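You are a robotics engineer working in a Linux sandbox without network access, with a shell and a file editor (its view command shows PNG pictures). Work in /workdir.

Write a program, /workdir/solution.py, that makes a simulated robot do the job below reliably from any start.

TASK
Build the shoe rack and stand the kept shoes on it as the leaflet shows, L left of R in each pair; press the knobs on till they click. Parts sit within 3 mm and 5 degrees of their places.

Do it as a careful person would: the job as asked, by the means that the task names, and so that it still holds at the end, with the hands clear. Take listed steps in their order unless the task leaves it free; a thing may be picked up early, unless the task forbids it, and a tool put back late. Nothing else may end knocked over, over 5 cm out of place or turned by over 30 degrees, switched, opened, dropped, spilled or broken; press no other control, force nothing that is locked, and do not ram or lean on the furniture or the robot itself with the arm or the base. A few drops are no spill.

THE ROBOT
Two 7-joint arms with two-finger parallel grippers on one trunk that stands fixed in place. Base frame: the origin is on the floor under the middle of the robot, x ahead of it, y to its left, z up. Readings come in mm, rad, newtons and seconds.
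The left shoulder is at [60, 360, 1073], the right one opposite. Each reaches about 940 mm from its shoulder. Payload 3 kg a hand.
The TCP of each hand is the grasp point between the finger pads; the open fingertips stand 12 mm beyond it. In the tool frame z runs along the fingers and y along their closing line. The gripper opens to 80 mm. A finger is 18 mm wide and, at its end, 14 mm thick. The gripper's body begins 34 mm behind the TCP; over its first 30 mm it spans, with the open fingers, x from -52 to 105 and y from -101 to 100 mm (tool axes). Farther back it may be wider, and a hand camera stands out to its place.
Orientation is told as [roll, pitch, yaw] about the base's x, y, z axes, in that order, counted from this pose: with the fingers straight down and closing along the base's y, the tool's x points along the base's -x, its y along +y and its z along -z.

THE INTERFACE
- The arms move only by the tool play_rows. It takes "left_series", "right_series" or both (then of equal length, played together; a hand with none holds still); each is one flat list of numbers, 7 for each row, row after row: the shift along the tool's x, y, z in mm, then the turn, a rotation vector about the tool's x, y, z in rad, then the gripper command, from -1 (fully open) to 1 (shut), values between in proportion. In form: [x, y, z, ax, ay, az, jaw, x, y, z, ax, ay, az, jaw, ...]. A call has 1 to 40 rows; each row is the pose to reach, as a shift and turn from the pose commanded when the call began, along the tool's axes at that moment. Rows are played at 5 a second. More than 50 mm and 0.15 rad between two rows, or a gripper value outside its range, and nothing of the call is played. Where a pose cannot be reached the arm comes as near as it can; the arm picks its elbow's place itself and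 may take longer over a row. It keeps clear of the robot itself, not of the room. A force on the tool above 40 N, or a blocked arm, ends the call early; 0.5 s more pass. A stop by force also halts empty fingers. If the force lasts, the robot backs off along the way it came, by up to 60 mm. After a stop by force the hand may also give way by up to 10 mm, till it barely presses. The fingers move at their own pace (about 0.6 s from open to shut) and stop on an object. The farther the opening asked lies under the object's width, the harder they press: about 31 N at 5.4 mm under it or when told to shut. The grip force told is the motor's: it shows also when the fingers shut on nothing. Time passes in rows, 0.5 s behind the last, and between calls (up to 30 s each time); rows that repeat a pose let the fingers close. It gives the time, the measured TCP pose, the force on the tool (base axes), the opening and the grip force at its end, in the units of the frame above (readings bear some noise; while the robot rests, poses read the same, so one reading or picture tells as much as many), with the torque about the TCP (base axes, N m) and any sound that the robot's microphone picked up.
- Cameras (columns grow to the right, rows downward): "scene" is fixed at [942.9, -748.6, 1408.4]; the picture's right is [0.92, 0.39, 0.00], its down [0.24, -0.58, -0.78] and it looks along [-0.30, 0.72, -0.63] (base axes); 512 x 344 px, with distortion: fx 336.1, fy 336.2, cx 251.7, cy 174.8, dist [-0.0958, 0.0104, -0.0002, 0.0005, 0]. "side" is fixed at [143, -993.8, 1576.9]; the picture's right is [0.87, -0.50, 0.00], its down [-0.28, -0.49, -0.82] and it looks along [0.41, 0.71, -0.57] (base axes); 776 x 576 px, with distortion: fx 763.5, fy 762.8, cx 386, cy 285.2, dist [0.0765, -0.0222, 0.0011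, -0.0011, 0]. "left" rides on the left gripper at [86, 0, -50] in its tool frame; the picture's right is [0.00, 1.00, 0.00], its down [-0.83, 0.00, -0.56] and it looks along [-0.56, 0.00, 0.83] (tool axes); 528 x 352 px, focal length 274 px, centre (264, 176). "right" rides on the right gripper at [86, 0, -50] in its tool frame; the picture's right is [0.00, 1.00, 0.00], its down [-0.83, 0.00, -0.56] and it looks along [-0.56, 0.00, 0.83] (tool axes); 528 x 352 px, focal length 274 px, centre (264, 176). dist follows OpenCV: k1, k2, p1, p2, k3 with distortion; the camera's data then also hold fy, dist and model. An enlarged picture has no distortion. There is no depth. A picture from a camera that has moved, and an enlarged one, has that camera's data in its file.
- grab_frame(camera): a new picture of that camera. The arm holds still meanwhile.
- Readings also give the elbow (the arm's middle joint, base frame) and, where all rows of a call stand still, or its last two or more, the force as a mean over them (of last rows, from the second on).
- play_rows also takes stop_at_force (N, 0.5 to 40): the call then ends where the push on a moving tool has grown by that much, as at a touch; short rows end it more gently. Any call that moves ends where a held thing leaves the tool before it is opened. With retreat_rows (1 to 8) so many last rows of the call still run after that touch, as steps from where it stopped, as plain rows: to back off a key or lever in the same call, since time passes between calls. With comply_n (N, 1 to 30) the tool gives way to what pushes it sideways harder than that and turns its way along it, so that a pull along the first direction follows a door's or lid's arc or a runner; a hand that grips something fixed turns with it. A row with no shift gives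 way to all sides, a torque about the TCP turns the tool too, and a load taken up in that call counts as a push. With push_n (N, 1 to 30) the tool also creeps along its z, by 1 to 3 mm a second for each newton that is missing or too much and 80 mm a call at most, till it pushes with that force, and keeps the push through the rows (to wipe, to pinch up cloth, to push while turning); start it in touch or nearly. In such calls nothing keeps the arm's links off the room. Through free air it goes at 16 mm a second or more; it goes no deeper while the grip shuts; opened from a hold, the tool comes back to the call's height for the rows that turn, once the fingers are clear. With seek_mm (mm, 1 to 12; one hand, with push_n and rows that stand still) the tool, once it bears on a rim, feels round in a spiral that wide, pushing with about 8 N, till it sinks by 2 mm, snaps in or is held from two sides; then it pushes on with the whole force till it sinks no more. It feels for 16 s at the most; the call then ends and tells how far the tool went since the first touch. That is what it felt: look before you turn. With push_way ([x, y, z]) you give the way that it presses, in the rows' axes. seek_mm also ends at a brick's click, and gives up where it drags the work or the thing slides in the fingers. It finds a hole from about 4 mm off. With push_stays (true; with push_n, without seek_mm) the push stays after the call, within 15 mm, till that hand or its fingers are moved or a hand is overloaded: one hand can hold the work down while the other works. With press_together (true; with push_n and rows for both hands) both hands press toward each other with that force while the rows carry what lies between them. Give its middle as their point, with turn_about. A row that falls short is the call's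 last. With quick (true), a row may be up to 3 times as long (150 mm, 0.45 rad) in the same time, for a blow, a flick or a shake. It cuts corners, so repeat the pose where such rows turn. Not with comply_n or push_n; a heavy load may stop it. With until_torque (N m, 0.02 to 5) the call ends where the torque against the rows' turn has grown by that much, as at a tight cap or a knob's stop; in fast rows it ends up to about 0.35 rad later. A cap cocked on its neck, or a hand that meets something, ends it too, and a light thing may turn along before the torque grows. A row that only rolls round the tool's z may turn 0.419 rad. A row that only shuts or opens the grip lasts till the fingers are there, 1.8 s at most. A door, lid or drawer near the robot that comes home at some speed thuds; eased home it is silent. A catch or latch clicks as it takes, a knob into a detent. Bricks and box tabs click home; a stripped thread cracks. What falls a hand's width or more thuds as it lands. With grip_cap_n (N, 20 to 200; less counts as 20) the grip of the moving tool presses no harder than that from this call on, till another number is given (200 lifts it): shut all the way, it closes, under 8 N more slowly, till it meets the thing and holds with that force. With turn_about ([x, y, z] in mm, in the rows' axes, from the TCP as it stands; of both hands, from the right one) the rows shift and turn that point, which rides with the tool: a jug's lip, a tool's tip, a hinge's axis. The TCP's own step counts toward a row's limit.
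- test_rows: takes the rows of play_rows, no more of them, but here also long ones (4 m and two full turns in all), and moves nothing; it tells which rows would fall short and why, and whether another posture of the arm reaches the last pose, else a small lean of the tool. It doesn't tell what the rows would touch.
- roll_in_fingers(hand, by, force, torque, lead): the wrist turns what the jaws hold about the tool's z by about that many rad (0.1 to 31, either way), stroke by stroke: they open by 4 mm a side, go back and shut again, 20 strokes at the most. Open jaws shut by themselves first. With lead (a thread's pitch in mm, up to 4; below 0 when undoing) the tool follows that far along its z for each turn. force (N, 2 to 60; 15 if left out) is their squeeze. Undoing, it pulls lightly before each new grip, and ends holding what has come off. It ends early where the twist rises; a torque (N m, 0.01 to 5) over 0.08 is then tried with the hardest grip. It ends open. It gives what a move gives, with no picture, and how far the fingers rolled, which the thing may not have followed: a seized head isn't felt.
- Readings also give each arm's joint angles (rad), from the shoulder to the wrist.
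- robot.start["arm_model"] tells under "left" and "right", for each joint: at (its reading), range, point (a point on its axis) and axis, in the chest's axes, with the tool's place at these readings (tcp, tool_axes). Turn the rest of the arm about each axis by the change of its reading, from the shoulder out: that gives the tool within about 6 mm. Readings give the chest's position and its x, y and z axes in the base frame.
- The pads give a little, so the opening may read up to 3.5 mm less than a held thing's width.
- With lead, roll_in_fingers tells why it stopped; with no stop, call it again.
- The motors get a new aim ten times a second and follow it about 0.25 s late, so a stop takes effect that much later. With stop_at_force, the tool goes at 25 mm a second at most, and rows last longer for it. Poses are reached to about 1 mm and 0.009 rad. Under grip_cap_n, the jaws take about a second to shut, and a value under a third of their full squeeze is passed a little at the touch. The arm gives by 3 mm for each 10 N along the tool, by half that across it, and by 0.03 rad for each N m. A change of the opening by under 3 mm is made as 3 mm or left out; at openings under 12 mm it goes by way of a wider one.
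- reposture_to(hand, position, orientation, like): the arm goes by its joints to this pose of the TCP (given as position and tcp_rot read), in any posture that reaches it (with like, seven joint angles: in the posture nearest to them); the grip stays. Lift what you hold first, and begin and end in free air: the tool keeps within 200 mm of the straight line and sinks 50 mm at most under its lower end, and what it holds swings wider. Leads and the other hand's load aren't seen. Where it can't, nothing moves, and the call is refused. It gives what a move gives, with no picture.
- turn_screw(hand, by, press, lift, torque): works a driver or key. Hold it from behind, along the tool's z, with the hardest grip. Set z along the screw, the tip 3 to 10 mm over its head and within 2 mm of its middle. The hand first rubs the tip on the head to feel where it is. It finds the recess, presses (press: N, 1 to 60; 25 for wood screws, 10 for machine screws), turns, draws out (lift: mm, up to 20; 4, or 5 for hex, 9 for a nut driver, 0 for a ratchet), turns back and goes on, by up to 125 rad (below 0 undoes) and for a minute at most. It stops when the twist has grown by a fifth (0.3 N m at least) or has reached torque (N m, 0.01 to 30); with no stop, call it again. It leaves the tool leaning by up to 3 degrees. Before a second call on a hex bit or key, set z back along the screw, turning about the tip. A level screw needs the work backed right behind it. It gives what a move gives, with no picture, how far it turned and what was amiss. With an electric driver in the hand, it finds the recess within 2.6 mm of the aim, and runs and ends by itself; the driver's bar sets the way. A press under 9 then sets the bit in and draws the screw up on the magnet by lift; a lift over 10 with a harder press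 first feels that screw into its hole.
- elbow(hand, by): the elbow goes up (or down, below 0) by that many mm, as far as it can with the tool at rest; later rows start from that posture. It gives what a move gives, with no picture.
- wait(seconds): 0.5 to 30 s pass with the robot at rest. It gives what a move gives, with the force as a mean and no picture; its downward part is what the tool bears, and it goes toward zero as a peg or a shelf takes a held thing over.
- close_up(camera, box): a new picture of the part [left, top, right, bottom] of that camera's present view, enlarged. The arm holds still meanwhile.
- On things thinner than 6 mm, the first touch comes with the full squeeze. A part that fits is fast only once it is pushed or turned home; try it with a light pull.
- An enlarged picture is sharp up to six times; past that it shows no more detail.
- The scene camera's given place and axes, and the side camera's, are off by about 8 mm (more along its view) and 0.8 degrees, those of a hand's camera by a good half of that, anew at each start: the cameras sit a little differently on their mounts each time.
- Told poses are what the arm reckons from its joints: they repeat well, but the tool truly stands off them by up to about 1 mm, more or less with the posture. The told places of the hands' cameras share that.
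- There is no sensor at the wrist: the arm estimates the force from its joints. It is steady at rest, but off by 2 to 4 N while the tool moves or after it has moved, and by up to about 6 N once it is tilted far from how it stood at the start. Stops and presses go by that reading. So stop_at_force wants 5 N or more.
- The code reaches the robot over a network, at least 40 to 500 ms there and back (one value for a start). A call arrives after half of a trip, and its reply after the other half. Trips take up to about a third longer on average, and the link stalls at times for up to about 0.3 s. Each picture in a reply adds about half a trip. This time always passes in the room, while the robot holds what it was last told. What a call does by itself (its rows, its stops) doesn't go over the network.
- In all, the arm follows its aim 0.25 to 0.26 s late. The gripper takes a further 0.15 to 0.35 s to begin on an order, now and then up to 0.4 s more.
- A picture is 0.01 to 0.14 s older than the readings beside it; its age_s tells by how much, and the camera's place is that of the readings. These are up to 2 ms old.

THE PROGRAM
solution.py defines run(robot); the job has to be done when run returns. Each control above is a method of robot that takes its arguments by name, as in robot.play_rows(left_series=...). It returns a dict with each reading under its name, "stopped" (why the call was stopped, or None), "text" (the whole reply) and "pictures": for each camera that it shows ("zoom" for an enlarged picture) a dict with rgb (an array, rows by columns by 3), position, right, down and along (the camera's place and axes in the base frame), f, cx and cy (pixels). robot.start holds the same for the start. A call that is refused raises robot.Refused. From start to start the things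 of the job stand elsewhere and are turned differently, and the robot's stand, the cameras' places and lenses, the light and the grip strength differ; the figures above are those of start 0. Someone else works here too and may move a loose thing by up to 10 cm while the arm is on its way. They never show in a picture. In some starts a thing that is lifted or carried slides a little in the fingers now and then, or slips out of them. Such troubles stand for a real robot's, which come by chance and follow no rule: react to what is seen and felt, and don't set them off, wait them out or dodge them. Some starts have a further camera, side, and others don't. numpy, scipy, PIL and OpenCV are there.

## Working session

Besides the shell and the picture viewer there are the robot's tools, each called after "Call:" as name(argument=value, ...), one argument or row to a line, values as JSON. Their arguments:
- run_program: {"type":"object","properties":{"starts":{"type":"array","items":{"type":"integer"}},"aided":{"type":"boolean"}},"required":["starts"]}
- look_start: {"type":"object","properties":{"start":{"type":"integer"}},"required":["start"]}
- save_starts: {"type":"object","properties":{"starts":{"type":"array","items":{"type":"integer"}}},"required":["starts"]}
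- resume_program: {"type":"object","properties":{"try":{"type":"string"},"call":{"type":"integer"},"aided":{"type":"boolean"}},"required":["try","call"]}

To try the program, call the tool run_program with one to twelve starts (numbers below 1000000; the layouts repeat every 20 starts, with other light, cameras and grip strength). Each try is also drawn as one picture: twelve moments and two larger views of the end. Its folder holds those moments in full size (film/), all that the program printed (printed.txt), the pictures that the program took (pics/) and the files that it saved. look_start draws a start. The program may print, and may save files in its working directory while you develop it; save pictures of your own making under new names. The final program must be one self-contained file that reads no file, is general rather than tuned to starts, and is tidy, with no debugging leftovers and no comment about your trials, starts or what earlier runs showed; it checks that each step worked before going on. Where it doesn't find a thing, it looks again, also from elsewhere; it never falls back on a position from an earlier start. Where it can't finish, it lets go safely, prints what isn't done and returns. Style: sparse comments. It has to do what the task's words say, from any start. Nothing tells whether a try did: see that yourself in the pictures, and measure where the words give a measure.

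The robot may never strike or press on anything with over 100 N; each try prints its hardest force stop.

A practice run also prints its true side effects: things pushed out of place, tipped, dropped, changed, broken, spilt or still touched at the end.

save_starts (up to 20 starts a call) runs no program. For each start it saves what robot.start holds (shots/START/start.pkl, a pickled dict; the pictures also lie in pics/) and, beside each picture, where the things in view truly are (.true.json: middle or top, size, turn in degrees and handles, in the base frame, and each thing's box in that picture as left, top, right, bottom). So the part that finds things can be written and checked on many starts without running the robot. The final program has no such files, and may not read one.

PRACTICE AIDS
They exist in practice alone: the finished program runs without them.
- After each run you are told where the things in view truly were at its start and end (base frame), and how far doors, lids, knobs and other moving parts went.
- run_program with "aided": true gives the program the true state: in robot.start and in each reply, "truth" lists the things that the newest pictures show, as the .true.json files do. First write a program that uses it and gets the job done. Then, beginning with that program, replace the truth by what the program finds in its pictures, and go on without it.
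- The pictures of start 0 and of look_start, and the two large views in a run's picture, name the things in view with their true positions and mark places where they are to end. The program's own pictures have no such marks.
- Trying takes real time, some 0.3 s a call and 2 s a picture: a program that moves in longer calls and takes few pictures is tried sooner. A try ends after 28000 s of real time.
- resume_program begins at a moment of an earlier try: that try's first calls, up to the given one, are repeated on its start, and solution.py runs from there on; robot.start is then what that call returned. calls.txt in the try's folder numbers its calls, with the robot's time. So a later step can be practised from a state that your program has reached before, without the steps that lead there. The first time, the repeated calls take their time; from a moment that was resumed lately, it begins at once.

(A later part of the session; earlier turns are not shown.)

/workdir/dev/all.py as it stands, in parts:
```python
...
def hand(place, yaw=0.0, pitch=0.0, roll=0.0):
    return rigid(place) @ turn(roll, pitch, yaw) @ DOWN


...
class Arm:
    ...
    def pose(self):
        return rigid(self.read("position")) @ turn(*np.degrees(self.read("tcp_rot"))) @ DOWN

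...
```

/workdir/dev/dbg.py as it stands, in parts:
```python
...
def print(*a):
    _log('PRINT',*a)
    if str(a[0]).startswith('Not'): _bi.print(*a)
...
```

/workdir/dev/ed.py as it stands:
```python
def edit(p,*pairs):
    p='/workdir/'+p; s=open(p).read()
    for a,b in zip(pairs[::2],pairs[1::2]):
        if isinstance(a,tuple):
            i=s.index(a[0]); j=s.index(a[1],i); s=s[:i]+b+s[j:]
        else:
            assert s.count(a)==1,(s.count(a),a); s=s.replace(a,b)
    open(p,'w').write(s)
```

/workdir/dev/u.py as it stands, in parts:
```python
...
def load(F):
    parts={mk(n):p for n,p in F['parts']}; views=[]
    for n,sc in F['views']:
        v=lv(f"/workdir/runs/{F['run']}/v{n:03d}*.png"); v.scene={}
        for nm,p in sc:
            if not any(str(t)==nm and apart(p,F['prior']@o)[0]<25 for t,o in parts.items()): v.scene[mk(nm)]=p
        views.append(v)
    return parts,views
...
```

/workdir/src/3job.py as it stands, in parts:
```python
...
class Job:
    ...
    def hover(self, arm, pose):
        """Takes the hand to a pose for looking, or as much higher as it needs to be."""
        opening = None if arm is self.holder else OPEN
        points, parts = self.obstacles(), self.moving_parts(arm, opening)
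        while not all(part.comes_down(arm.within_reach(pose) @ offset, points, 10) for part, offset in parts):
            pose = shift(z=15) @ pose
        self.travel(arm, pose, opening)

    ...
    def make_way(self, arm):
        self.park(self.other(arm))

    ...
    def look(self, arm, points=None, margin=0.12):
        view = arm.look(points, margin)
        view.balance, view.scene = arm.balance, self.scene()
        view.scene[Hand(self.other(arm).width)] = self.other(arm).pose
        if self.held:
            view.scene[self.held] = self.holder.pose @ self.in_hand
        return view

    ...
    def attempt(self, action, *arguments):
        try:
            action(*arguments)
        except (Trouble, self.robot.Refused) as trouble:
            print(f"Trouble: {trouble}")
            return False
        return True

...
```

```bash
cd /workdir && wc -l src/*.py && cat src/3job.py
```

```text
  504 src/1core.py
  483 src/2see.py
  616 src/3job.py
 1603 total


# ---------------------------------------------------------------- the job

TOP = Post.BODY + Shelf.height
RELEASE = 7.0
Step = collections.namedtuple("Step", "like place")
Plan = collections.namedtuple("Plan", "arm hold slant width opening spin")


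def leaflet():
    """The things in the leaflet's order, each with its place counted from the top of the base."""
    def pair(kind, y, z):
        return [Step(Shoe(kind, side), shift(0, y + 31.5 * side, z + Frame.SLATS)) for side in (1, -1)]

    return [*pair("boot", 0, 0),
            *(Step(Post(), rigid(corner)) for corner in Frame.CORNERS),
            Step(Shelf(), shift(z=TOP)),
            *(Step(Knob(), rigid(corner) @ shift(z=TOP + 0.5)) for corner in Frame.CORNERS),
            *pair("strap shoe", 67, TOP),
            *pair("trainer", -67, TOP)]


def way_out(pose):
    """The direction in which fingers come clear of a thing."""
    return pose[:3, 2] if lean(pose) < 60 else np.array([0, 0, 1.0])


def headroom(thing, grasp):
    """How far a thing stands out beyond the place where it is gripped."""
    return ((put(thing.pose, thing.bounds) - at(grasp)) @ way_out(thing.pose)).max()


def on_table(thing):
    return lean(thing.pose) < 1 and put(thing.pose, thing.bounds)[:, 2].min() < TABLE + 8


class Job:
    def __init__(self, robot):
        self.robot = robot
        self.arms = self.left, self.right = Arm(robot, "left"), Arm(robot, "right")
        self.base = Base()
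        self.todo = leaflet()
        self.built = {self.base: np.eye(4)}
        self.loose = []
        self.strayed = {}
        self.vacant = collections.defaultdict(list)
        self.corrections = collections.Counter()
        self.held = self.holder = self.in_hand = self.grip = None
        self.misses = 0
        self.tried = []
        self.watcher = None
        self.latest = self.right, None

    # ------------------------------------------------------------ moving about

    def scene(self):
        things = [*self.built, *self.loose]
        return {thing: thing.pose for thing in things if thing.pose is not None and thing is not self.held}

    def obstacles(self, but=None):
        return np.vstack([np.zeros((0, 3)), *(put(pose, thing.surface)
                                              for thing, pose in self.scene().items() if thing is not but)])

    def moving_parts(self, arm, opening):
        """The hand and its load, with their places in the tool frame; the load may slide down."""
        load = [(self.held, self.in_hand @ shift(z=z)) for z in (0, -20)] if arm is self.holder else []
        return [(Hand(opening or arm.width), np.eye(4)), *load]

    def travel(self, arm, goal, opening=None):
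        """Takes the hand up, over everything and down to a goal, or as near as it reaches."""
        points, parts, goal = self.obstacles(), self.moving_parts(arm, opening), arm.within_reach(goal)
        hang = max(goal[2, 3] - put(goal @ offset, part.bounds)[:, 2].min() for part, offset in parts)
        wrung = arm is not self.holder and arm.wring > 1.1
        height = max(arm.aim[2, 3], goal[2, 3], 1050 * wrung)
        if norm((at(goal) - at(arm.aim))[:2]) > 60:
            height = max(height, TABLE + 95 + hang)
        while True:
            up, over = (arm.within_reach(at_height(pose, height)) for pose in (arm.aim, goal))
            gaps = [min(part.gap(pose @ offset, points) for part, offset in parts)
                    for pose in arm.between(up, over, 20)]
            if min(gaps) > min(14, apart(up, over)[0] + 3 * apart(up, over)[1]) or height > 1080:
                break
            height += 15
        if wrung or (arm is not self.holder and height > 990 and apart(up, over)[0] > 150):
            arm.untwist(up)
        arm.go(up, over, goal, pace=30 if arm is self.holder else 45, opening=opening)

    def hover(self, arm, pose):
        """Takes the hand to a pose for looking, or as much higher as it needs to be."""
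        opening = None if arm is self.holder else OPEN
        points, parts = self.obstacles(), self.moving_parts(arm, opening)
        while not all(part.comes_down(arm.within_reach(pose) @ offset, points, 10) for part, offset in parts):
            pose = shift(z=15) @ pose
        self.travel(arm, pose, opening)

    def other(self, arm):
        return self.right if arm is self.left else self.left

    def rest(self, arm):
        beside = 0 if self.base.pose is None else self.base.pose[1, 3]
        return hand((440, max(beside + 390, 370), 1090) if arm is self.left else (420, -500, 1080))

    def park(self, arm):
        if apart(arm.aim, self.rest(arm))[0] > 30:
            self.travel(arm, self.rest(arm))

    def make_way(self, arm):
        self.park(self.other(arm))

    # ------------------------------------------------------------ looking

    def look(self, arm, points=None, margin=0.12):
        view = arm.look(points, margin)
        view.balance, view.scene = arm.balance, self.scene()
        view.scene[Hand(self.other(arm).width)] = self.other(arm).pose
        if self.held:
            view.scene[self.held] = self.holder.pose @ self.in_hand
        return view

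    def lacks(self, like):
        """Whether more things of a kind are still to be fitted than are known."""
        return (sum(step.like.kind == like.kind for step in self.todo)
                > sum(thing.kind == like.kind for thing in self.loose))

    def forget_moved(self, view, like):
        for thing in self.loose[:]:
            if thing.kind == like.kind and view.shows(view.pixels(put(thing.pose, thing.bounds))).mean() > 0.7:
                pose, share = fit(thing.pose, {thing: np.eye(4)}, [view], RESTING)
                if share < max(thing.least_share, 0.6) or apart(pose, thing.pose)[0] > 6:
                    self.loose.remove(thing)
                    del view.scene[thing]

    def notice(self, arm, view, like):
        """Notes the things of one kind that stand upright on the table in a picture."""
        for guess in like.guesses(view, like.floor):
            known = [put(pose, thing.bounds) for thing, pose in self.scene().items()
                     if thing.kind == like.kind or (thing is self.base and isinstance(like, Shelf))]
            if sample(view.cover(known), view.pixels(put(guess, [like.bounds.mean(0)])))[0]:
                continue
            thing = copy.copy(like)
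            closer = self.look(arm, put(guess, like.bounds), 0.05) if isinstance(like, (Shoe, Frame)) else view
            pose, share = thing.identify(closer, guess)
            if share > max(thing.least_share, 0.65):
                thing.pose = view.scene[thing] = level(pose)
                self.loose.append(thing)
            if not self.lacks(like):
                return

    def admit(self, thing, pose, share):
        if share > thing.least_share:
            thing.pose = settled(pose)
            self.loose.append(thing)
        return thing in self.loose

    def track(self, arm, view, like):
        """Looks from two sides at each patch of a thing's colour, to find it however it lies."""
        for pixel in like.spots(view):
            deck = max((thing for thing in self.built if isinstance(thing, Frame)), key=lambda thing: thing.pose[2, 3])
            place = view.on_plane(pixel, deck.pose[2, 3] + 15)
            if (abs(put(inv(deck.pose), place)[:2]) > (90, 165)).any():
                place = view.on_plane(pixel, TABLE + 30)
            if not (300 < place[0] < 950 and -650 < place[1] < 500):
                continue
            views, thing = [], copy.copy(like)
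            for yaw in (-90 * arm.side, 0):
                self.hover(arm, overlook(place, arm.bearing(place) + yaw, min(place[2] + 220, 1090)))
                views.append(self.look(arm, place + ring(np.ptp(like.bounds) / 2 + 25, 0), 0))
            if self.admit(thing, *thing.tumbled(views, place)):
                return

    def lookouts(self, like):
        """Where to look for a kind of thing: where it was lost, beside the base, then all over the table."""
        if like.kind in self.strayed:
            arm, (x, y, _) = self.strayed[like.kind]
            for aside in (0, 130, -110) if isinstance(like, Shelf) else [0]:
                yield arm, hand((x - 20, y + aside, 1100), 0, 12)
        if self.base.pose is not None:
            x, y, _ = at(self.base.pose)
            yield {Shoe: (self.right, hand((x - 150, y - 310, 1080), 0, 10)),
                   Post: (self.left, hand((x - 110, y + 90, 1080), 30, 5)),
                   Shelf: (self.left, hand((x - 140, y + 370, 1100), 0, 10)),
                   Knob: (self.left, hand((x - 200, y + 30, 1040), 0, 10)),
                   Base: (self.left, hand((x - 120, y + 30, 1100), 0, 10))}[type(like)]
        for y, x in itertools.product((170, 400, -80, -400), (520, 400, 680)):
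            yield self.left if y > 0 else self.right, hand((x, y, 1100), 0, 10)

    def search(self, like):
        """Takes pictures from one lookout after the other."""
        for arm, pose in self.lookouts(like):
            self.make_way(arm)
            self.hover(arm, pose)
            yield arm, self.look(arm)

    def find(self, like):
        """The loose things of a name; they are looked for if none is known."""
        def known():
            return [thing for thing in self.loose if str(thing) == str(like)]

        if known():
            return known()
        views = []
        for arm, view in self.search(like):
            views.append(view)
            for kind in [Shoe(kind) for kind in Shoe.GRIPS] if isinstance(like, Shoe) else [like]:
                self.forget_moved(view, kind)
                may_lean = isinstance(kind, Shoe) or (isinstance(kind, Shelf) and len(views) < 4)
                if self.lacks(kind) and isinstance(kind, Shelf) and len(views) > 2:
                    self.admit(Shelf(), *kind.tumbled(views[-5:]))
                if self.lacks(kind) and not (may_lean and kind.kind in self.strayed):
                    self.notice(arm, view, kind)
                if self.lacks(kind) and isinstance(kind, Coloured):
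                    self.track(arm, view, kind)
            if known():
                return known()
        raise Trouble(f"no {like} is in sight")

    def measure_rack(self, views, prior=None, spread=(20, 20, 1, 0.15, 0.15, 10), reach=8.0):
        if prior is None:
            prior = level(at_height(self.base.pose, TABLE + Base.height))
        parts = {thing: place for thing, place in self.built.items() if not isinstance(thing, Shoe)}
        pose, share = fit(prior, parts, views, spread, reach)
        if share < (0.58 if any(isinstance(thing, Shelf) for thing in parts) else Base.least_share):
            return False
        for thing, place in self.built.items():
            thing.pose = pose @ place
        return True

    def spot_rack(self, arm, view):
        """Finds the rack in a picture, wherever it stands now."""
        if self.base.pose is not None and self.measure_rack([view]):
            return True
        frame, place = [part for part in self.built.items() if isinstance(part[0], Frame)][-1]
        for guess in frame.guesses(view, TABLE + Base.height + place[2, 3] - frame.height):
            closer = self.look(arm, put(guess, frame.bounds), 0.03)
            seen, share = frame.identify(closer, guess, (20, 20, 15, 0.1, 0.1, 10))
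            if share > 0.58 and abs(seen[2, 3] - guess[2, 3]) < 6:
                if self.measure_rack([closer], level(at_height(seen, guess[2, 3])) @ inv(place)):
                    return True
        return False

    def find_rack(self):
        if not any(self.spot_rack(arm, view) for arm, view in self.search(self.base)):
            raise Trouble("the rack's base is not in sight")

    def watch_rack(self, arm):
        """Looks down on the rack to see where it stands now; returns the picture."""
        top = max(thing.pose[2, 3] for thing in self.scene() if isinstance(thing, Frame))
        for yaw in (0, -30 * arm.side, None):
            if yaw is None:
                self.find_rack()
            self.make_way(arm)
            frame = at_height(level(self.base.pose), top)
            self.hover(arm, overlook(at(frame), heading(frame) + (yaw or 0), min(top + 230, 1080)))
            view = self.look(arm, put(frame, corners((-84, 84), (-160, 160), (0, 60))), 0.03)
            if self.spot_rack(arm, view):
                self.watcher = arm
                return view
        raise Trouble("the rack is not clear to see")

    def align_camera(self, arm):
        """Refines how a camera sits on its hand, by looking at the base from three sides."""
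        self.make_way(arm)
        base, sightings = level(at_height(self.base.pose, TABLE + Base.height)), []
        for yaw, height in ((-90, 1020), (45, 980), (0, 945)):
            self.hover(arm, overlook(at(base), heading(base) + yaw * arm.side, height))
            view = self.look(arm, put(base, self.base.bounds), 0.03)
            if self.spot_rack(arm, view):
                sightings.append((view, self.base.measure([view], self.base.pose, (10, 10, 5, 1, 1, 3))[0]))
        if len(sightings) < 3 or max(apart(seen, base)[0] for _, seen in sightings) > 12:
            raise Trouble("the base was not seen in one place from all sides")
        arm.mount = mount_error(sightings, base, Base.CORNERS) @ arm.mount
        arm.balance = self.base.balance(*sightings[-1])

    def prepare(self):
        for arm in self.arms:
            for place in ((520, 230), (450, 380), (600, 120)):
                arm.go(hand((place[0], place[1] * arm.side, 1100), 0, 10))
                if arm.calibrate():
                    break
        if not self.spot_rack(self.left, self.look(self.left)):
            self.find_rack()
        self.find(Post())
        for arm in self.arms:
            self.align_camera(arm)

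    # ------------------------------------------------------------ choosing a grip

    def plan(self, thing, start, goal):
        """The easiest grip that reaches a thing at both its start and its goal, clear of all else."""
        def strain(arm, pose):
            stretch = arm.stretch(shift(z=25) @ pose if pose[2, 3] > 860 else pose)
            twist, tilt = abs(arm.twist(pose)), lean(pose @ DOWN)
            if stretch > 706 or twist > 150 or tilt > 57:
                return np.inf
            spacing = norm((put(pose, [(0, 0, 0), (70, 0, 0)]) - at(self.rest(self.other(arm))))[:, :2], axis=1).min()
            return (max(stretch - 670, 0) / 2 + stretch / 40 + max(twist - 60, 0) / 8 + twist / 50 + tilt / 2
                    + max(195 - spacing, 0))

        options = []
        arms = [self.left] if isinstance(thing, Shelf) else self.arms
        for arm, (hold, width, rank), slant in itertools.product(arms, thing.holds(), thing.slants):
            grasp = start @ hold @ turn(slant)
            setbacks = sum(used is arm and apart(tried, grasp)[1] < 25 for used, tried in self.tried[1:])
< truncated lines 309-314 >
...thing)
        for _, room, plan in sorted(options, key=lambda option: option[0]):
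            ends = start @ plan.hold @ plan.slant, goal @ plan.spin @ plan.hold
            if (Hand(plan.opening).comes_down(ends[0], points, room, way_out(start))
                    and Hand(plan.width + RELEASE).comes_down(ends[1], points, 0)
                    and all(lean(end @ DOWN) < 22 or plan.arm.can_reach(end) for end in ends)):
                return plan
        return None

    def move_back(self, thing, goal):
        """Puts a thing where one like it lay before, so that it can be taken to its goal from there."""
        points = self.obstacles(but=thing)
        for spot in self.vacant[type(thing)]:
            free = thing.gap(shift(z=20) @ spot, points) > 5 and self.plan(thing, spot, goal)
            plan = free and self.plan(thing, thing.pose, spot)
            if plan:
                self.make_way(plan.arm)
                if not isinstance(thing, Shelf):
                    self.sight(thing, plan)
                self.take(thing, plan)
                self.set_down(spot @ plan.spin)
                return True
        return False

    # ------------------------------------------------------------ taking and letting go

    def lose(self, arm, thing, place):
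        self.loose = [other for other in self.loose if other is not thing]
        self.strayed[thing.kind] = arm, place

    def sight(self, thing, plan):
        """Measures a thing from close by, on the way to gripping it."""
        arm, name, views = plan.arm, str(thing), []
        for back, up in ((70, 100), (0, 30)):
            grasp = thing.pose @ plan.hold @ plan.slant
            over = grasp if lean(grasp @ DOWN) < 29 else shift(z=30) @ level(grasp @ DOWN) @ DOWN
            self.hover(arm, rigid([0, 0, headroom(thing, grasp) + up] - back * level(grasp @ DOWN)[:3, 0]) @ over)
            views.append(self.look(arm, put(thing.pose, thing.bounds), 0.1))
            pose, share = thing.measure(views, thing.pose, RESTING if lean(thing.pose) < 1 else (2, 2, 2, 1, 1, 1))
            if min(share, fit(pose, {thing: np.eye(4)}, views[-1:], RESTING, 3.0)[1]) < thing.least_share:
                self.lose(arm, thing, at(thing.pose))
                raise Trouble(f"the {name} is not where it was")
            thing.pose = moved_to(thing.pose, at(pose)) if isinstance(thing, Knob) else settled(pose)
            if str(thing) != name:
                raise Trouble(f"this is the {thing}, not the {name}")

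    def take(self, thing, plan):
        arm, grasp = plan.arm, thing.pose @ plan.hold @ plan.slant
        if not Hand(plan.opening).comes_down(grasp, self.obstacles(but=thing), 0, way_out(thing.pose)):
            raise Trouble(f"the {thing} needs another grip where it is now")
        arm.jaws(plan.opening)
        self.travel(arm, rigid((headroom(thing, grasp) + 20) * way_out(thing.pose)) @ grasp)
        if arm.feel(grasp, 8, 5) and apart(arm.pose, grasp)[0] > 3:
            self.lose(arm, thing, at(thing.pose))
            raise Trouble(f"the fingers met something over the {thing}")
        if isinstance(thing, Shelf) and on_table(thing):
            arm.bottom_out()
        arm.jaws(0)
        if abs(arm.width - plan.width) > 2 + 0.15 * plan.width:
            arm.jaws(max(plan.opening, arm.width + RELEASE))
            self.lose(arm, thing, at(thing.pose))
            raise Trouble(f"the fingers missed the {thing}")
        self.held, self.holder, self.grip, self.misses = thing, arm, plan, 0
        self.in_hand = plan.slant @ inv(arm.pose) @ thing.pose
        self.in_hand[1, 3] = inv(plan.hold)[1, 3]
        if on_table(thing) and not isinstance(thing, Post):
            self.vacant[type(thing)].append(thing.pose)
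        arm.go(shift(z=30) @ arm.aim, pace=8)

    def holding(self):
        """Whether a thing is in hand; one that has slipped out is to be looked for again."""
        if self.held and self.holder.width < 0.4 * self.grip.width:
            self.lose(self.holder, self.held, at(self.holder.pose @ self.in_hand))
            self.held = self.holder = None
        return self.held is not None

    def let_go(self):
        arm = self.holder
        self.held.pose = level(arm.pose @ self.in_hand)
        self.held = self.holder = None
        arm.jaws(arm.width + RELEASE + 1)
        arm.go(arm.within_reach(shift(z=55) @ arm.aim), pace=15)

    def set_down(self, pose):
        seat = level(pose) @ inv(self.in_hand)
        self.travel(self.holder, shift(z=25) @ seat)
        self.holder.feel(shift(z=-40) @ seat, 6)
        self.let_go()

    def recover(self):
        """Frees the hands after a trouble; a thing that will not go in is put back, to be gripped anew."""
        if self.holding():
            self.holder.jaws(0)
            self.misses += 1
        for arm in self.arms:
            if arm.aim[2, 3] < 1000:
                arm.play(arm.route([arm.within_reach(shift(z=50) @ arm.aim)], 10))
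        if self.holding() and self.misses >= 3 and not isinstance(self.held, Post):
            self.set_down(self.held.pose)

    # ------------------------------------------------------------ fitting

    def tool_for(self, place, above=0.0):
        """The tool pose that has the held thing so far above a place on the rack."""
        return shift(z=above) @ level(self.base.pose @ place) @ inv(self.in_hand)

    def aside(self):
        """A small shift, another one after each miss."""
        return rigid((0.3 + 0.3 * self.misses) * (self.misses > 1) * ring(1, 0, 7)[3 * self.misses % 7])

    def lower(self, place, force):
        """Lowers the held thing till it bears; returns how far it then stands above its place."""
        arm, seat = self.holder, self.tool_for(place)
        for _ in range(3):
            before = arm.pose[2, 3] - seat[2, 3]
            arm.feel(at_height(arm.aim, seat[2, 3] - 3), force)
            if "left the tool" in (arm.reply["stopped"] or "") or arm.width < 3:
                raise Trouble(f"the {self.held} slipped from the fingers")
            left = arm.pose[2, 3] - seat[2, 3]
            if not 2.5 < left < min(before, self.held.entry) - 1:
                break
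        return left

    def line_up(self, place, above):
        """Brings a post over its socket, or a knob over its dowel; returns a picture of that."""
        arm = self.holder
        self.travel(arm, self.tool_for(place, self.held.entry + above))
        view = self.look(arm, put(self.base.pose @ place, corners((-22, 22), (-22, 22), (0, 10))))
        if not self.measure_rack([view], None, (2, 2, 0.02, 0.01, 0.01, 0.1), 4.0):
            self.watch_rack(arm)
            raise Trouble("the rack's corner is not where it was")
        return view

    def fit_post(self, place):
        arm, post, best = self.holder, self.held, (None, 0.0)
        by_dowel = arm.width < 13
        views = [self.line_up(place, 60 if by_dowel else 40), self.look(arm, put(arm.pose @ self.in_hand, post.bounds))]
        yaws, slides, spin = ((0, 30, -30), range(12, 40, 4), 8) if by_dowel else ([0], (0, 4, 8), 0.5)
        upright = level(self.grip.hold @ DOWN)
        for pitch, yaw, slide in itertools.product((0, 3, -3), yaws, slides):
            grasp = arm.pose @ turn(pitch=pitch) @ inv(self.grip.hold) @ upright
            slid = inv(upright) @ turn(yaw=yaw) @ shift(z=-slide)
            grasp, share = fit(grasp, {post: slid}, views, (0.3, 0.3, 2, 0.4, 1.5, spin), 3.0)
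            best = best_of([best, (grasp @ slid, share - 0.01 * abs(pitch))])
            if share > 0.9:
                break
        if best[1] > 0.3:
            self.in_hand = inv(arm.pose) @ best[0]
        arm.go(self.aside() @ self.tool_for(place, post.entry + 3), pace=12)
        if self.lower(place, 8) > 2.5:
            raise Trouble("the post did not go into its socket")

    def fit_knob(self, place):
        arm = self.holder
        self.line_up(place, 25)
        arm.go(self.aside() @ self.tool_for(place, Knob.entry + 3), pace=12)
        arm.clicked = False
        if self.lower(place, 8) > 8:
            raise Trouble("the knob did not go over its dowel")
        arm.press(25)
        if not arm.clicked:
            raise Trouble("the knob did not click")

    def corner_views(self, pose, heights, half=25):
        return [self.look(self.right, put(pose, corner + corners((-half, half), (-half, half), heights)))
                for corner in Frame.CORNERS[:3]]

    def watch_posts(self):
        """Sets the right hand's camera beside the rack, to guide the shelf onto the posts."""
        self.hover(self.right, at_height(level(self.base.pose) @ hand((0, -190, 0), 90, -8), 1110))
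        whole = self.look(self.right)
        if not (self.spot_rack(self.right, whole) and self.measure_rack(
                [whole, *self.corner_views(self.base.pose, (60, Post.TIP))], self.base.pose, (5, 5, 3, 1, 1, 1), 3.0)):
            raise Trouble("the posts are not where they were")

    def measure_shelf(self):
        """Sees how the shelf hangs in the left hand; returns by how much that has changed."""
        expected, shelf, best = self.left.pose @ self.in_hand, HeldShelf(), (None, 0.0)
        views = self.corner_views(expected @ inv(self.grip.spin), [0], 30)
        for view in views:
            view.scene.pop(self.held)
        for x, z, pitch in itertools.product((0, 7, -7), (2, 8), (0, 2.5, -2.5, 5, -5)):
            slid = self.left.pose @ shift(x, 0, z) @ turn(pitch=pitch) @ self.in_hand
            best = best_of([best, shelf.measure(views, slid, (5, 10, 5, 3, 1, 1))])
            if best[1] > 0.88:
                break
        if best[1] < 0.8:
            raise Trouble("the shelf's holes are not in sight")
        self.in_hand = inv(self.left.pose) @ best[0]
        return abs(put(best[0], Frame.CORNERS) - put(expected, Frame.CORNERS)).max()

    def regrip_shelf(self, place):
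        """Rests the shelf on top of the dowels and takes a full grip of it again."""
        arm = self.left
        self.in_hand = inv(self.grip.hold)
        arm.feel(at_height(arm.aim, self.tool_for(place, Shelf.entry)[2, 3]))
        arm.jaws(self.grip.opening)
        arm.bottom_out()
        arm.jaws(0)
        if not self.holding():
            raise Trouble("the fingers missed the shelf")
        arm.go(shift(z=12) @ arm.aim, pace=8)
        self.measure_shelf()

    def fit_shelf(self, place):
        arm, entry = self.left, Shelf.entry
        if apart(arm.aim, self.tool_for(place, entry))[0] > 260:
            self.travel(arm, self.tool_for(shift(2, 310) @ place, entry + 36))
        self.travel(arm, self.tool_for(shift(2, 6) @ place, entry + 36))
        if not self.attempt(self.measure_shelf) or apart(self.in_hand, inv(self.grip.hold))[1] > 6:
            self.regrip_shelf(place)
        arm.go(self.tool_for(place, entry + 8), pace=10)
        self.measure_shelf()
        arm.go(self.tool_for(place, entry + 3), pace=10)
        if arm.feel(shift(z=-11) @ arm.aim) or self.measure_shelf() > 3.5 or self.lower(place, 8) > 3:
            raise Trouble("the shelf did not go down on the posts")

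    def stand_shoe(self, place):
        self.travel(self.holder, self.tool_for(place, 32))
        if self.lower(place, 5) > 22:
            raise Trouble("the shoe met something over its place")

    def inspect(self):
        """Checks the rack and the shoes in the open; a shoe that is out of place is to be done again."""
        arm, latest = self.latest
        view = self.watch_rack(arm)
        deck = max(place[2, 3] for thing, place in self.built.items() if isinstance(thing, Frame))
        for thing, place in list(self.built.items()):
            if not isinstance(thing, Shoe) or place[2, 3] < deck - 20:
                continue
            goal = self.base.pose @ place
            closer = self.look(arm, put(goal, thing.bounds)) if thing is latest else view
            pose, share = fit(goal, {thing: np.eye(4)}, [closer], RESTING)
            distance, angle = apart(pose, goal)
            slack = 1 + 0.25 * self.corrections[str(thing)] + 0.8 * (thing is not latest)
            if share < thing.least_share or distance > 1.7 * slack or angle > 3 * slack:
                self.corrections[str(thing)] += 1
                self.todo.insert(0, Step(thing, self.built.pop(thing)))
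                if share > thing.least_share:
                    thing.pose = level(pose)
                    self.loose.append(thing)
                else:
                    self.lose(arm, thing, at(goal))

    def fetch(self, step):
        goal = self.base.pose @ step.place
        thing = min(self.find(step.like), key=lambda thing: thing.pose[0, 3] if isinstance(thing, Post)
                    else abs(thing.pose[1, 3] - goal[1, 3]))
        plan = self.plan(thing, thing.pose, goal) if on_table(thing) or not isinstance(thing, Shelf) else None
        if plan is None:
            if self.move_back(thing, goal):
                self.inspect()
            else:
                self.loose.remove(thing)
            raise Trouble(f"no grip took the {thing} straight to its place")
        self.tried.append((plan.arm, thing.pose @ plan.hold))
        if isinstance(thing, Shelf):
            self.watch_posts()
        elif isinstance(thing, Shoe) and plan.arm is not self.watcher:
            self.watch_rack(plan.arm)
        else:
            self.make_way(plan.arm)
        self.sight(thing, plan)
        self.take(thing, plan)

    def advance(self):
        """Does the next step of the leaflet."""
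        if not self.holding():
            self.fetch(self.todo[0])
        arm, thing, place = self.holder, self.held, self.todo[0].place
        fitting = {Post: self.fit_post, Shelf: self.fit_shelf, Knob: self.fit_knob, Shoe: self.stand_shoe}
        fitting[type(thing)](place @ self.grip.spin)
        self.todo.pop(0)
        self.loose.remove(thing)
        self.built[thing] = place
        self.latest, self.tried = (arm, thing), []
        self.attempt(self.let_go)

    def attempt(self, action, *arguments):
        try:
            action(*arguments)
        except (Trouble, self.robot.Refused) as trouble:
            print(f"Trouble: {trouble}")
            return False
        return True

    def persist(self, action, tries=12):
        for _ in range(tries):
            if self.attempt(action):
                return True
            self.attempt(self.recover)
        return False

    def run(self):
        going = self.persist(self.prepare)
        while going and self.todo:
            going = self.persist(self.advance) and self.persist(self.inspect)
        if self.holding():
            self.attempt(self.set_down, self.held.pose)
        for arm in self.arms:
            self.attempt(self.park, arm)
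        if not going:
            print("Not done:", ", ".join(str(step.like) for step in self.todo) or "the last check")


def run(robot):
    Job(robot).run()
```

```bash
cd /workdir && dev/lg 040_start50 222 262 | cut -c1-220; echo; dev/lg 040_start54 228 262 | cut -c1-220
```

```text
 222 take-feel left [572.5, 519.5, 762.0] [0. 0. -105.] F [-2.2, 1.1, 0.3] w 26.2 0.0 t468 el [296 391 1296]
 223 bottom_out-feel left [572.8, 519.5, 761.4] [0. 0. -105.] F [-1.6, 1.4, 1.8] w 26.2 0.1 TOUCH t469 el [296 390 1296]
 225 take-jaws left [572.8, 519.5, 762.2] [0. 0. -105.] F [-2.5, 0.7, 2.6] w 9.9 35.8 t472 el [296 390 1296]
 228 PRINT DROP shelf [-62.4 450.8 25.1] 0.0 None
 228 PRINT Trouble: the held thing left the tool
 234 PRINT Trouble: the left arm fell short
 238 travel-go left [629.4, 620.1, 1100.7] [0. 12. -0.] F [-1.2, 0.0, 0.4] w 80.2 0.2 stopped in row 7 (left hand): the force on the tool passed its limit at 40 N (the re
 238 PRINT Trouble: stopped in row 7 (left hand): the force on the tool passed its limit at 40 N (the readings are from after the stop); the commanded pose is now the mea
 242 PRINT Trouble: the left arm fell short
 247 travel-go left [629.9, 620.8, 1098.9] [1. 11. 2.] F [-5.0, -8.2, 1.4] w 80.2 0.1 stopped in row 3 (left hand): the force on the tool passed its limit at 44 N (the re
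 247 PRINT Trouble: stopped in row 3 (left hand): the force on the tool passed its limit at 44 N (the readings are from after the stop); the commanded pose is now the mea
 251 travel-go left [629.9, 620.5, 1096.9] [1. 12. 0.] F [-1.2, 0.1, -0.4] w 80.2 0.1 stopped in row 3 (left hand): the force on the tool passed its limit at 43 N (the re
 251 PRINT Trouble: stopped in row 3 (left hand): the force on the tool passed its limit at 43 N (the readings are from after the stop); the commanded pose is now the mea
 255 travel-go left [631.0, 620.5, 1099.4] [1. 12. 1.] F [-2.8, 0.8, -1.5] w 80.2 0.0 stopped in row 3 (left hand): the force on the tool passed its limit at 46 N (the re
 255 PRINT Trouble: stopped in row 3 (left hand): the force on the tool passed its limit at 46 N (the readings are from after the stop); the commanded pose is now the mea
 259 travel-go left [628.9, 620.9, 1098.4] [1. 12. 0.] F [-5.7, -8.8, 2.1] w 80.2 0.1 stopped in row 3 (left hand): the force on the tool passed its limit at 44 N (the re
 259 PRINT Trouble: stopped in row 3 (left hand): the force on the tool passed its limit at 44 N (the readings are from after the stop); the commanded pose is now the mea

 228 bottom_out-feel left [474.4, 442.4, 761.4] [0. 0. -87.] F [0.2, -1.7, -0.8] w 25.9 0.1 TOUCH t523 el [263 305 1323]
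 230 take-jaws left [474.6, 442.4, 762.5] [0. 0. -87.] F [0.3, -1.4, -0.8] w 9.8 33.9 t526 el [261 304 1323]
 233 PRINT DROP shelf [-68.2 435.8 26.9] 0.0 None
 233 PRINT Trouble: the held thing left the tool
 239 travel-go left [532.2, 570.6, 1097.6] [1. 12. 1.] F [-3.3, -10.1, 1.4] w 79.9 0.1 stopped in row 3 (left hand): the force on the tool passed its limit at 43 N (the r
 239 PRINT Trouble: stopped in row 3 (left hand): the force on the tool passed its limit at 43 N (the readings are from after the stop); the commanded pose is now the mea
 243 travel-go left [533.1, 571.0, 1097.1] [2. 12. 0.] F [0.2, -7.5, 0.6] w 79.9 0.0 stopped in row 3 (left hand): the force on the tool passed its limit at 41 N (the rea
 243 PRINT Trouble: stopped in row 3 (left hand): the force on the tool passed its limit at 41 N (the readings are from after the stop); the commanded pose is now the mea
 247 travel-go left [533.3, 570.4, 1096.6] [1. 12. 1.] F [-1.9, -8.6, 1.0] w 79.9 0.1 stopped in row 3 (left hand): the force on the tool passed its limit at 42 N (the re
 247 PRINT Trouble: stopped in row 3 (left hand): the force on the tool passed its limit at 42 N (the readings are from after the stop); the commanded pose is now the mea
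 251 travel-go left [534.1, 570.7, 1097.8] [1. 12. 1.] F [-2.1, -9.6, 2.0] w 79.9 0.1 stopped in row 3 (left hand): the force on the tool passed its limit at 41 N (the re
 251 PRINT Trouble: stopped in row 3 (left hand): the force on the tool passed its limit at 41 N (the readings are from after the stop); the commanded pose is now the mea
 254 travel-go left [532.3, 569.6, 1100.8] [-0. 12. -0.] F [2.1, -2.3, 0.7] w 79.9 0.1 stopped in row 7 (left hand): the force on the tool passed its limit at 40 N (the r
 254 PRINT Trouble: stopped in row 7 (left hand): the force on the tool passed its limit at 40 N (the readings are from after the stop); the commanded pose is now the mea
 257 travel-go left [533.1, 569.7, 1100.0] [-0. 12. 0.] F [0.6, -3.0, -1.2] w 79.9 0.0 stopped in row 7 (left hand): the force on the tool passed its limit at 40 N (the r
 257 PRINT Trouble: stopped in row 7 (left hand): the force on the tool passed its limit at 40 N (the readings are from after the stop); the commanded pose is now the mea
 261 PRINT Trouble: the left arm fell short
```

View /workdir/runs/040_start50/film.png

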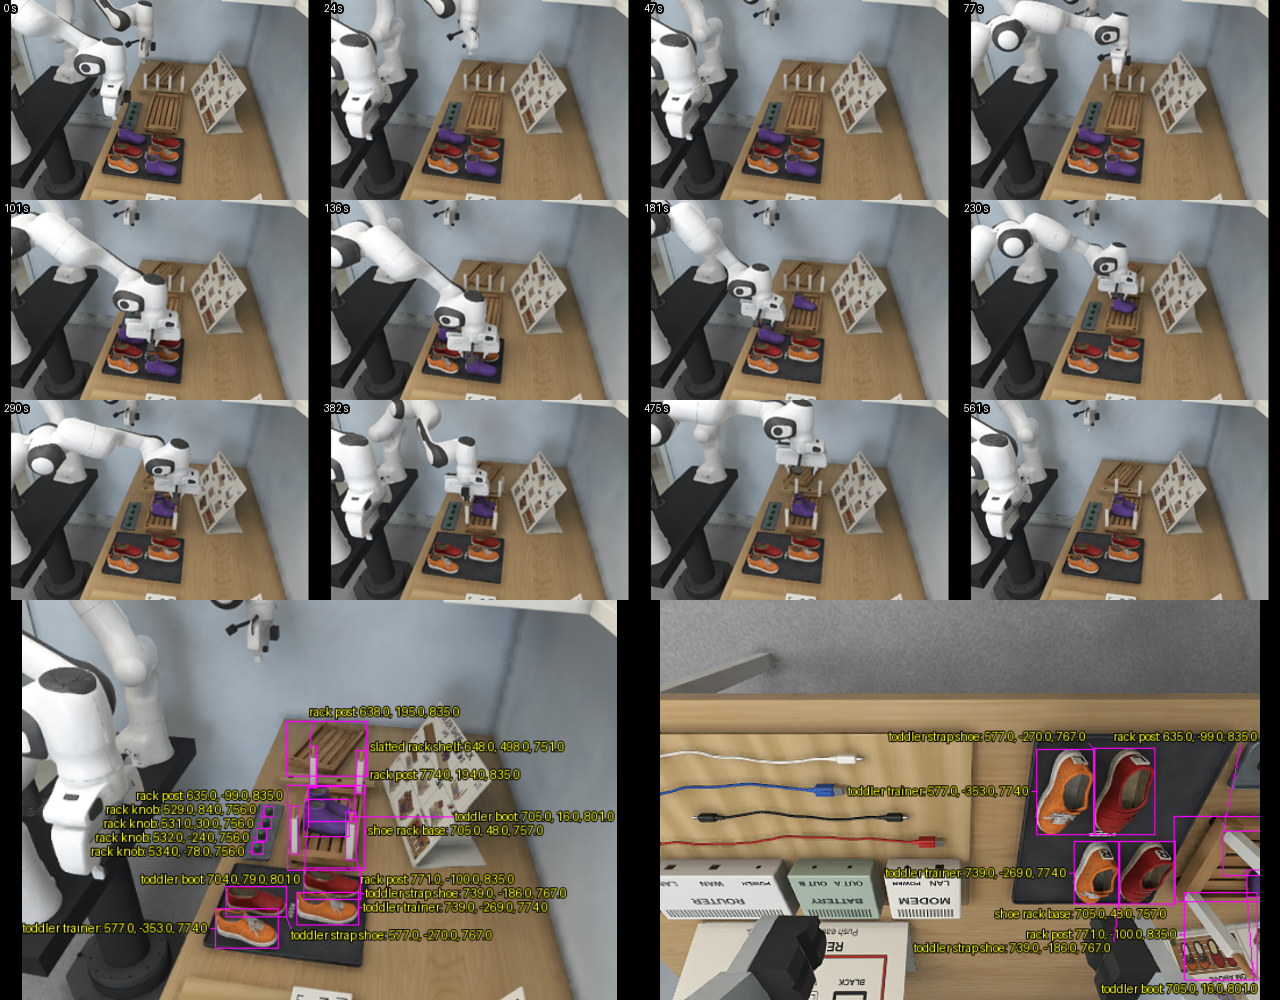

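```bash
cd /workdir && python - <<'E'
import json,glob
for s in range(20):
    fs=glob.glob(f'shots/{s}/pics/*.true.json')+glob.glob(f'shots/{s}/*.true.json')
    d={}
    for f in fs:
        j=json.load(open(f))
        j=j if isinstance(j,list) else j.get('things',j)
        for t in j:
            d[t['name']]=t
    b=[v for k,v in d.items() if 'base' in k]; sh=[v for k,v in d.items() if 'shelf' in k]
    g=lambda t:(t.get('middle') or t.get('top'))
    print(s,[round(x) for x in g(b[0])] if b else None,[round(x) for x in g(sh[0])] if sh else None, round(g(sh[0])[1]-g(b[0])[1]) if b and sh else None)
E
sed -n 300,318p src/3job.py
```

```text
        options = []
        arms = [self.left] if isinstance(thing, Shelf) else self.arms
        for arm, (hold, width, rank), slant in itertools.product(arms, thing.holds(), thing.slants):
            grasp = start @ hold @ turn(slant)
            setbacks = sum(used is arm and apart(tried, grasp)[1] < 25 for used, tried in self.tried[1:])
            cost = strain(arm, grasp) + 25 * rank + 3 * abs(slant) + 6 * (arm is not self.watcher) + 12 * setbacks
            for spin in [turn(yaw=yaw) for yaw in thing.spins if cost < np.inf]:
                whole = cost + strain(arm, goal @ spin @ hold)
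                options += [(whole - play - room / 4, room, Plan(arm, hold, turn(slant), width, width + play, spin))
                            for play, room in ((16, 10), (16, 2), (9, 2)) if whole < np.inf]
        points = self.obstacles(but=thing)
        for _, room, plan in sorted(options, key=lambda option: option[0]):
            ends = start @ plan.hold @ plan.slant, goal @ plan.spin @ plan.hold
            if (Hand(plan.opening).comes_down(ends[0], points, room, way_out(start))
                    and Hand(plan.width + RELEASE).comes_down(ends[1], points, 0)
                    and all(lean(end @ DOWN) < 22 or plan.arm.can_reach(end) for end in ends)):
                return plan
        return None
Traceback (most recent call last):
  File "<stdin>", line 12, in <module>
TypeError: 'NoneType' object is not iterable
```

```bash
cd /workdir && grep -n "class Arm" src/1core.py && sed -n '/^class Arm/,$p' src/1core.py
```

```text
333:class Arm:
class Arm:
    def __init__(self, robot, name):
        self.robot, self.name = robot, name
        self.side = 1 if name == "left" else -1
        self.reply = robot.start
        self.shoulder = np.add(robot.start["chest position"], robot.start["arm_model"][name]["point"][0])
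        self.mount = MOUNT
        self.told_places = {}
        self.balance = np.ones(3)
        self.opening = OPEN
        self.aim = self.pose
        self.aim_readings = 1
        self.clicked = False

    def read(self, what):
        return np.array(self.reply[f"{self.name}_{what}"], float)

    @property
    def pose(self):
        return rigid(self.read("position")) @ turn(*np.degrees(self.read("tcp_rot"))) @ DOWN

    @property
    def width(self):
        return float(self.read("gripper_width"))

    @property
    def wring(self):
        """How far the upper arm is twisted, in rad."""
        return abs(self.read("joint angles")[2])

    def bearing(self, place):
        return np.degrees(np.arctan2(place[1] - self.shoulder[1], place[0] - self.shoulder[0]))

    def twist(self, pose):
        """How far the last joint stands from the middle of its range, in degrees."""
        return wrap(heading(pose @ DOWN) - self.bearing(at(pose)) + 45 * self.side)

    def stretch(self, pose):
        """Distance from the shoulder to the wrist."""
        x, y, z = put(inv(pose), self.shoulder)
        return np.hypot(np.hypot(x, y) - 88, z + 207)

    def within_reach(self, pose):
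        """The pose, shifted along the arm if it lies too far out or too near."""
        out = (at(pose) - self.shoulder) * [1, 1, 0]
        by = max(330 - norm(out), 0) - 1.1 * max(self.stretch(pose) - 708, 0)
        return rigid(by * out / norm(out)) @ pose

    def between(self, a, b, pace):
        """Poses from a to b, eased at both ends, turning the way that the wrist can."""
        yaws = [self.twist(p) + self.bearing(at(p)) - 45 * self.side for p in (a, b)]
        tilts = [rotvec(turn(yaw=-y) @ p @ DOWN) for y, p in zip(yaws, (a, b))]
        angle = np.radians(abs(yaws[1] - yaws[0])) + norm(tilts[1] - tilts[0])
        count = int(max(norm(at(b) - at(a)) / pace, angle / 0.11)) + 1
        steps = np.r_[0.3, 0.7, np.ones(count - 1), 0.6, 0.2] if count > 1 and pace > 8 else np.ones(count)
        poses = [rigid(at(a) + s * (at(b) - at(a))) @ turn(yaw=yaws[0] + s * (yaws[1] - yaws[0]))
                 @ rigid(turn=tilts[0] + s * (tilts[1] - tilts[0])) @ DOWN for s in np.cumsum(steps) / steps.sum()]
        return [self.within_reach(pose) for pose in poses] if pace >= 20 else poses

    def series(self, poses):
        steps = [inv(self.aim) @ pose for pose in poses]
        rows = [[*at(step), *rotvec(step), 1 - 2 * self.opening / OPEN] for step in steps]
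        return {f"{self.name}_series": np.round(rows, 5).ravel().tolist()}

    def play(self, poses, **options):
        """Moves through the poses; returns why it was stopped, if it was."""
        while poses:
            count = 1
            while count < min(40, len(poses)) and apart(self.aim, poses[count])[1] < 125:
                count += 1
            self.reply = self.robot.play_rows(**self.series(poses[:count]), **options)
            self.follow(poses[count - 1], self.reply["stopped"] or "push_n" in options)
            self.clicked |= any(sound in str(self.reply.get("heard")) for sound in ("snap", "click"))
            if self.reply["stopped"]:
                return self.reply["stopped"]
            poses = poses[count:]
        return None

    def follow(self, aim, anew):
        """Keeps track of the commanded pose, about which the reached poses scatter."""
        distance, angle = apart(aim, self.pose)
        self.aim_readings = 1 if anew or distance > 3 or angle > 1.5 else min(self.aim_readings + 1, 8)
        error = inv(aim) @ self.pose
        self.aim = aim @ rigid(at(error) / self.aim_readings, rotvec(error) / self.aim_readings)

    def route(self, goals, pace):
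        poses = [self.aim]
        for goal in goals:
            if apart(poses[-1], goal)[1] < 0.12:
                goal = moved_to(poses[-1], at(goal))
            if max(apart(poses[-1], goal)) > 0.05:
                poses += self.between(poses[-1], goal, pace)
        return poses[1:] or poses

    def go(self, *goals, pace=45.0, opening=None):
        if opening is not None:
            self.opening = opening
        for way in (goals, goals[-1:]):
            poses = self.route(way, pace)
            stopped = self.play(poses + poses[-1:] * 2)
            if stopped:
                raise Trouble(stopped)
            distance, angle = apart(self.pose, goals[-1])
            if distance < 3 and angle < 1.5:
                return
        if distance > 6 or angle > 3:
            raise Trouble(f"the {self.name} arm fell short")

    def untwist(self, pose):
        """A twisted upper arm swings the elbow out toward walls; this sets it straight, at a pose in free air."""
        if self.wring > 0.25:
            self.go(pose)
            joints = self.read("joint angles")
            joints[[0, 2, 4]] = joints[0] + joints[2] * np.cos(joints[1]), 0, 0
            angles = Rotation.from_rotvec(rotvec(self.aim @ DOWN)).as_euler("xyz")
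            with contextlib.suppress(self.robot.Refused):
                self.reply = self.robot.reposture_to(hand=self.name, position=at(self.aim).tolist(),
                                                     orientation=angles.tolist(), like=joints.tolist())
                self.follow(self.aim, self.reply["stopped"])

    def feel(self, goal, force=6.0, pace=3.0):
        """Moves slowly to a goal; tells whether it touched something on the way."""
        return bool(self.play(self.route([goal], pace), stop_at_force=force))

    def bottom_out(self):
        """Takes the open fingers as deep as they go without bearing on anything."""
        self.feel(self.aim @ shift(z=15), 6, 1.5)
        self.go(self.aim @ shift(z=-0.8))

    def press(self, force):
        """Pushes down, then takes back what the arm gave under the load."""
        self.play([self.aim] * 10, push_n=force, push_way=(-self.aim[2, :3]).tolist())
        self.play([shift(z=0.27 * self.read("wrist_force")[2]) @ self.aim] * 3)
        self.follow(self.aim, True)

    def jaws(self, opening):
        self.opening = float(np.clip(opening, 0, OPEN))
        self.play([self.aim] * 5)

    def can_reach(self, goal):
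        poses = self.route([goal], 400.0)
        poses = poses[::-1][::len(poses) // 40 + 1][::-1]
        return "would fall short" not in self.robot.test_rows(**self.series(poses))["text"]

    def view(self, picture):
        self.told_places[self.reply["time_s"]] = put(inv(self.pose), picture["position"])
        return View(picture, moved_to(MOUNT, np.mean([*self.told_places.values()], 0)), self.mount, self.width)

    def look(self, points=None, margin=0.12):
        """A picture, enlarged round the points if any are given."""
        if points is None:
            return self.view(self.robot.grab_frame(camera=self.name)["pictures"][self.name])
        whole = self.robot.start["pictures"][self.name]
        size = np.array(whole["rgb"].shape[1::-1], float)
        seen = put(inv(self.pose @ self.mount), points)
        pixels = whole["f"] * seen[:, :2] / np.maximum(seen[:, 2:], 1.0) + [whole["cx"], whole["cy"]]
        low, high = pixels.min(0).clip(0, size), pixels.max(0).clip(0, size)
        half = size / 2 * np.clip(((high - low) / size).max() * (1 + 2 * margin), 1 / 6, 1)
        middle = np.clip((low + high) / 2, half, size - half)
        box = np.r_[middle - half, middle + half].round().tolist()
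        return self.view(self.robot.close_up(camera=self.name, box=box)["pictures"]["zoom"])

    def calibrate(self):
        """Finds how the camera sits on the hand, from the fingers that it sees."""
        self.mount = rough_mount(self.look())
        pad = corners((-11, 11), (38, 56), (-8, 14))
        views = [self.look(put(self.pose, pad * [1, side, 1]), 0.05) for side in (1, -1)]
        self.jaws(14)
        views.append(self.look(put(self.pose, corners((-11, 11), (-22, 22), (-8, 14))), 0.05))
        self.jaws(OPEN)
        self.mount, share = fit_mount(views, self.mount)
        return share > 0.5
```

```bash
cd /workdir && f=$(ls shots/0/pics/*scene*.true.json | head -1); head -c 500 $f; echo; python - <<'E'
import json,glob
for s in range(20):
    fs=glob.glob(f'shots/{s}/pics/*.true.json')
    d={}
    for f in fs:
        j=json.load(open(f))
        j=j if isinstance(j,list) else j.get('things',j)
        for t in j:
            d[t['name']]=t
    b=[v for k,v in d.items() if 'base' in k]; sh=[v for k,v in d.items() if 'shelf' in k]
    g=lambda t:[v for k,v in t.items() if isinstance(v,list) and len(v)==3][0]
    print(s,[round(x) for x in g(b[0])] if b else None,[round(x) for x in g(sh[0])] if sh else None, round(g(sh[0])[1]-g(b[0])[1]) if b and sh else None)
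E
dev/lg 040_start50 229 236 . | cut -c1-200; sed -n 229,236p runs/040_start50/calls.txt | cut -c1-200
```

```text
{"time_s": 0.0, "things": [{"name": "shoe rack base", "centre": [789.0, 9.0, 757.0], "size": [320.0, 168.0, 34.0], "yaw": -92.0, "tilt": 0, "foot_top_z": [740.0, 774.0], "box": [255, 146, 344, 233]}, {"name": "slatted rack shelf", "centre": [745.0, 428.0, 751.0], "size": [168.0, 320.0, 22.0], "yaw": 59.0, "tilt": 0, "foot_top_z": [740.0, 762.0], "box": [278, 95, 369, 144]}, {"name": "rack post", "centre": [618.0, 214.0, 823.0], "size": [18.0, 18.0, 154.0], "yaw": -87.0, "tilt": 0, "foot_top_z": 
0 [789, 9, 757] [745, 428, 751] 419
1 [656, 51, 757] [629, 494, 751] 443
2 [744, 13, 757] [724, 378, 751] 365
3 [653, -47, 757] [693, 367, 751] 414
4 [699, 69, 757] [710, 480, 751] 411
5 [685, 49, 757] [676, 472, 751] 423
6 [586, 100, 757] [521, 493, 751] 393
7 [672, 49, 757] [654, 493, 751] 444
8 [712, 105, 757] [677, 522, 751] 417
9 [705, 58, 757] [610, 502, 751] 444
10 [705, 48, 757] [648, 498, 751] 450
11 [623, -57, 757] [578, 340, 751] 397
12 [663, 105, 757] [542, 540, 751] 435
13 [703, 109, 757] [699, 513, 751] 404
14 [604, 9, 757] [554, 446, 751] 437
15 [696, 69, 757] [700, 446, 751] 377
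16 [551, 149, 757] [476, 546, 751] 397
17 [558, -1, 757] [517, 444, 751] 445
18 [556, 103, 757] [575, 485, 751] 382
19 [744, -44, 757] [756, 379, 751] 423
 234 PRINT Trouble: the left arm fell short
229 479.2 s play_rows
230 484.2 s play_rows
231 491.4 s play_rows
232 491.5 s grab_frame
233 494.0 s play_rows
234 495.2 s play_rows
235 497.6 s play_rows
236 498.8 s play_rows
```

```bash
cd /workdir && python - <<'E'
import sys; sys.path.insert(0,'dev')
from ed import edit
edit('src/3job.py',
'''                yield arm, hand((x - 20, y + aside, 1100), 0, 12)''',
'''                yield arm, hand((x - 20, min(y, self.base.pose[1, 3] + 310) + aside, 1100), 0, 12)''',
'''            if not (300 < place[0] < 950 and -650 < place[1] < 500):''',
'''            if not (300 < place[0] < 950 and -650 < place[1] < deck.pose[1, 3] + 440):''',
'''            self.make_way(arm)
            self.hover(arm, pose)
            yield arm, self.look(arm)''',
'''            self.make_way(arm)
            self.attempt(self.hover, arm, pose)
            yield arm, self.look(arm)''')
E
cat dev/mk.sh; cat dev/x25.py; dev/mk.sh dbg drop x25 && awk 'length>120' src/*.py | head
```

```text
#!/bin/sh
cd /workdir; cat src/[0-9]*.py > solution.py; for f in "$@"; do cat dev/$f.py >> solution.py; done; python -m py_compile solution.py && rm -rf __pycache__

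_CC=collections.Counter()
def _when(J,t):
    _CC[len(J.todo)]+=1
    return 26 if _CC[len(J.todo)]==1 else None
_WHEN[0]=_when
```

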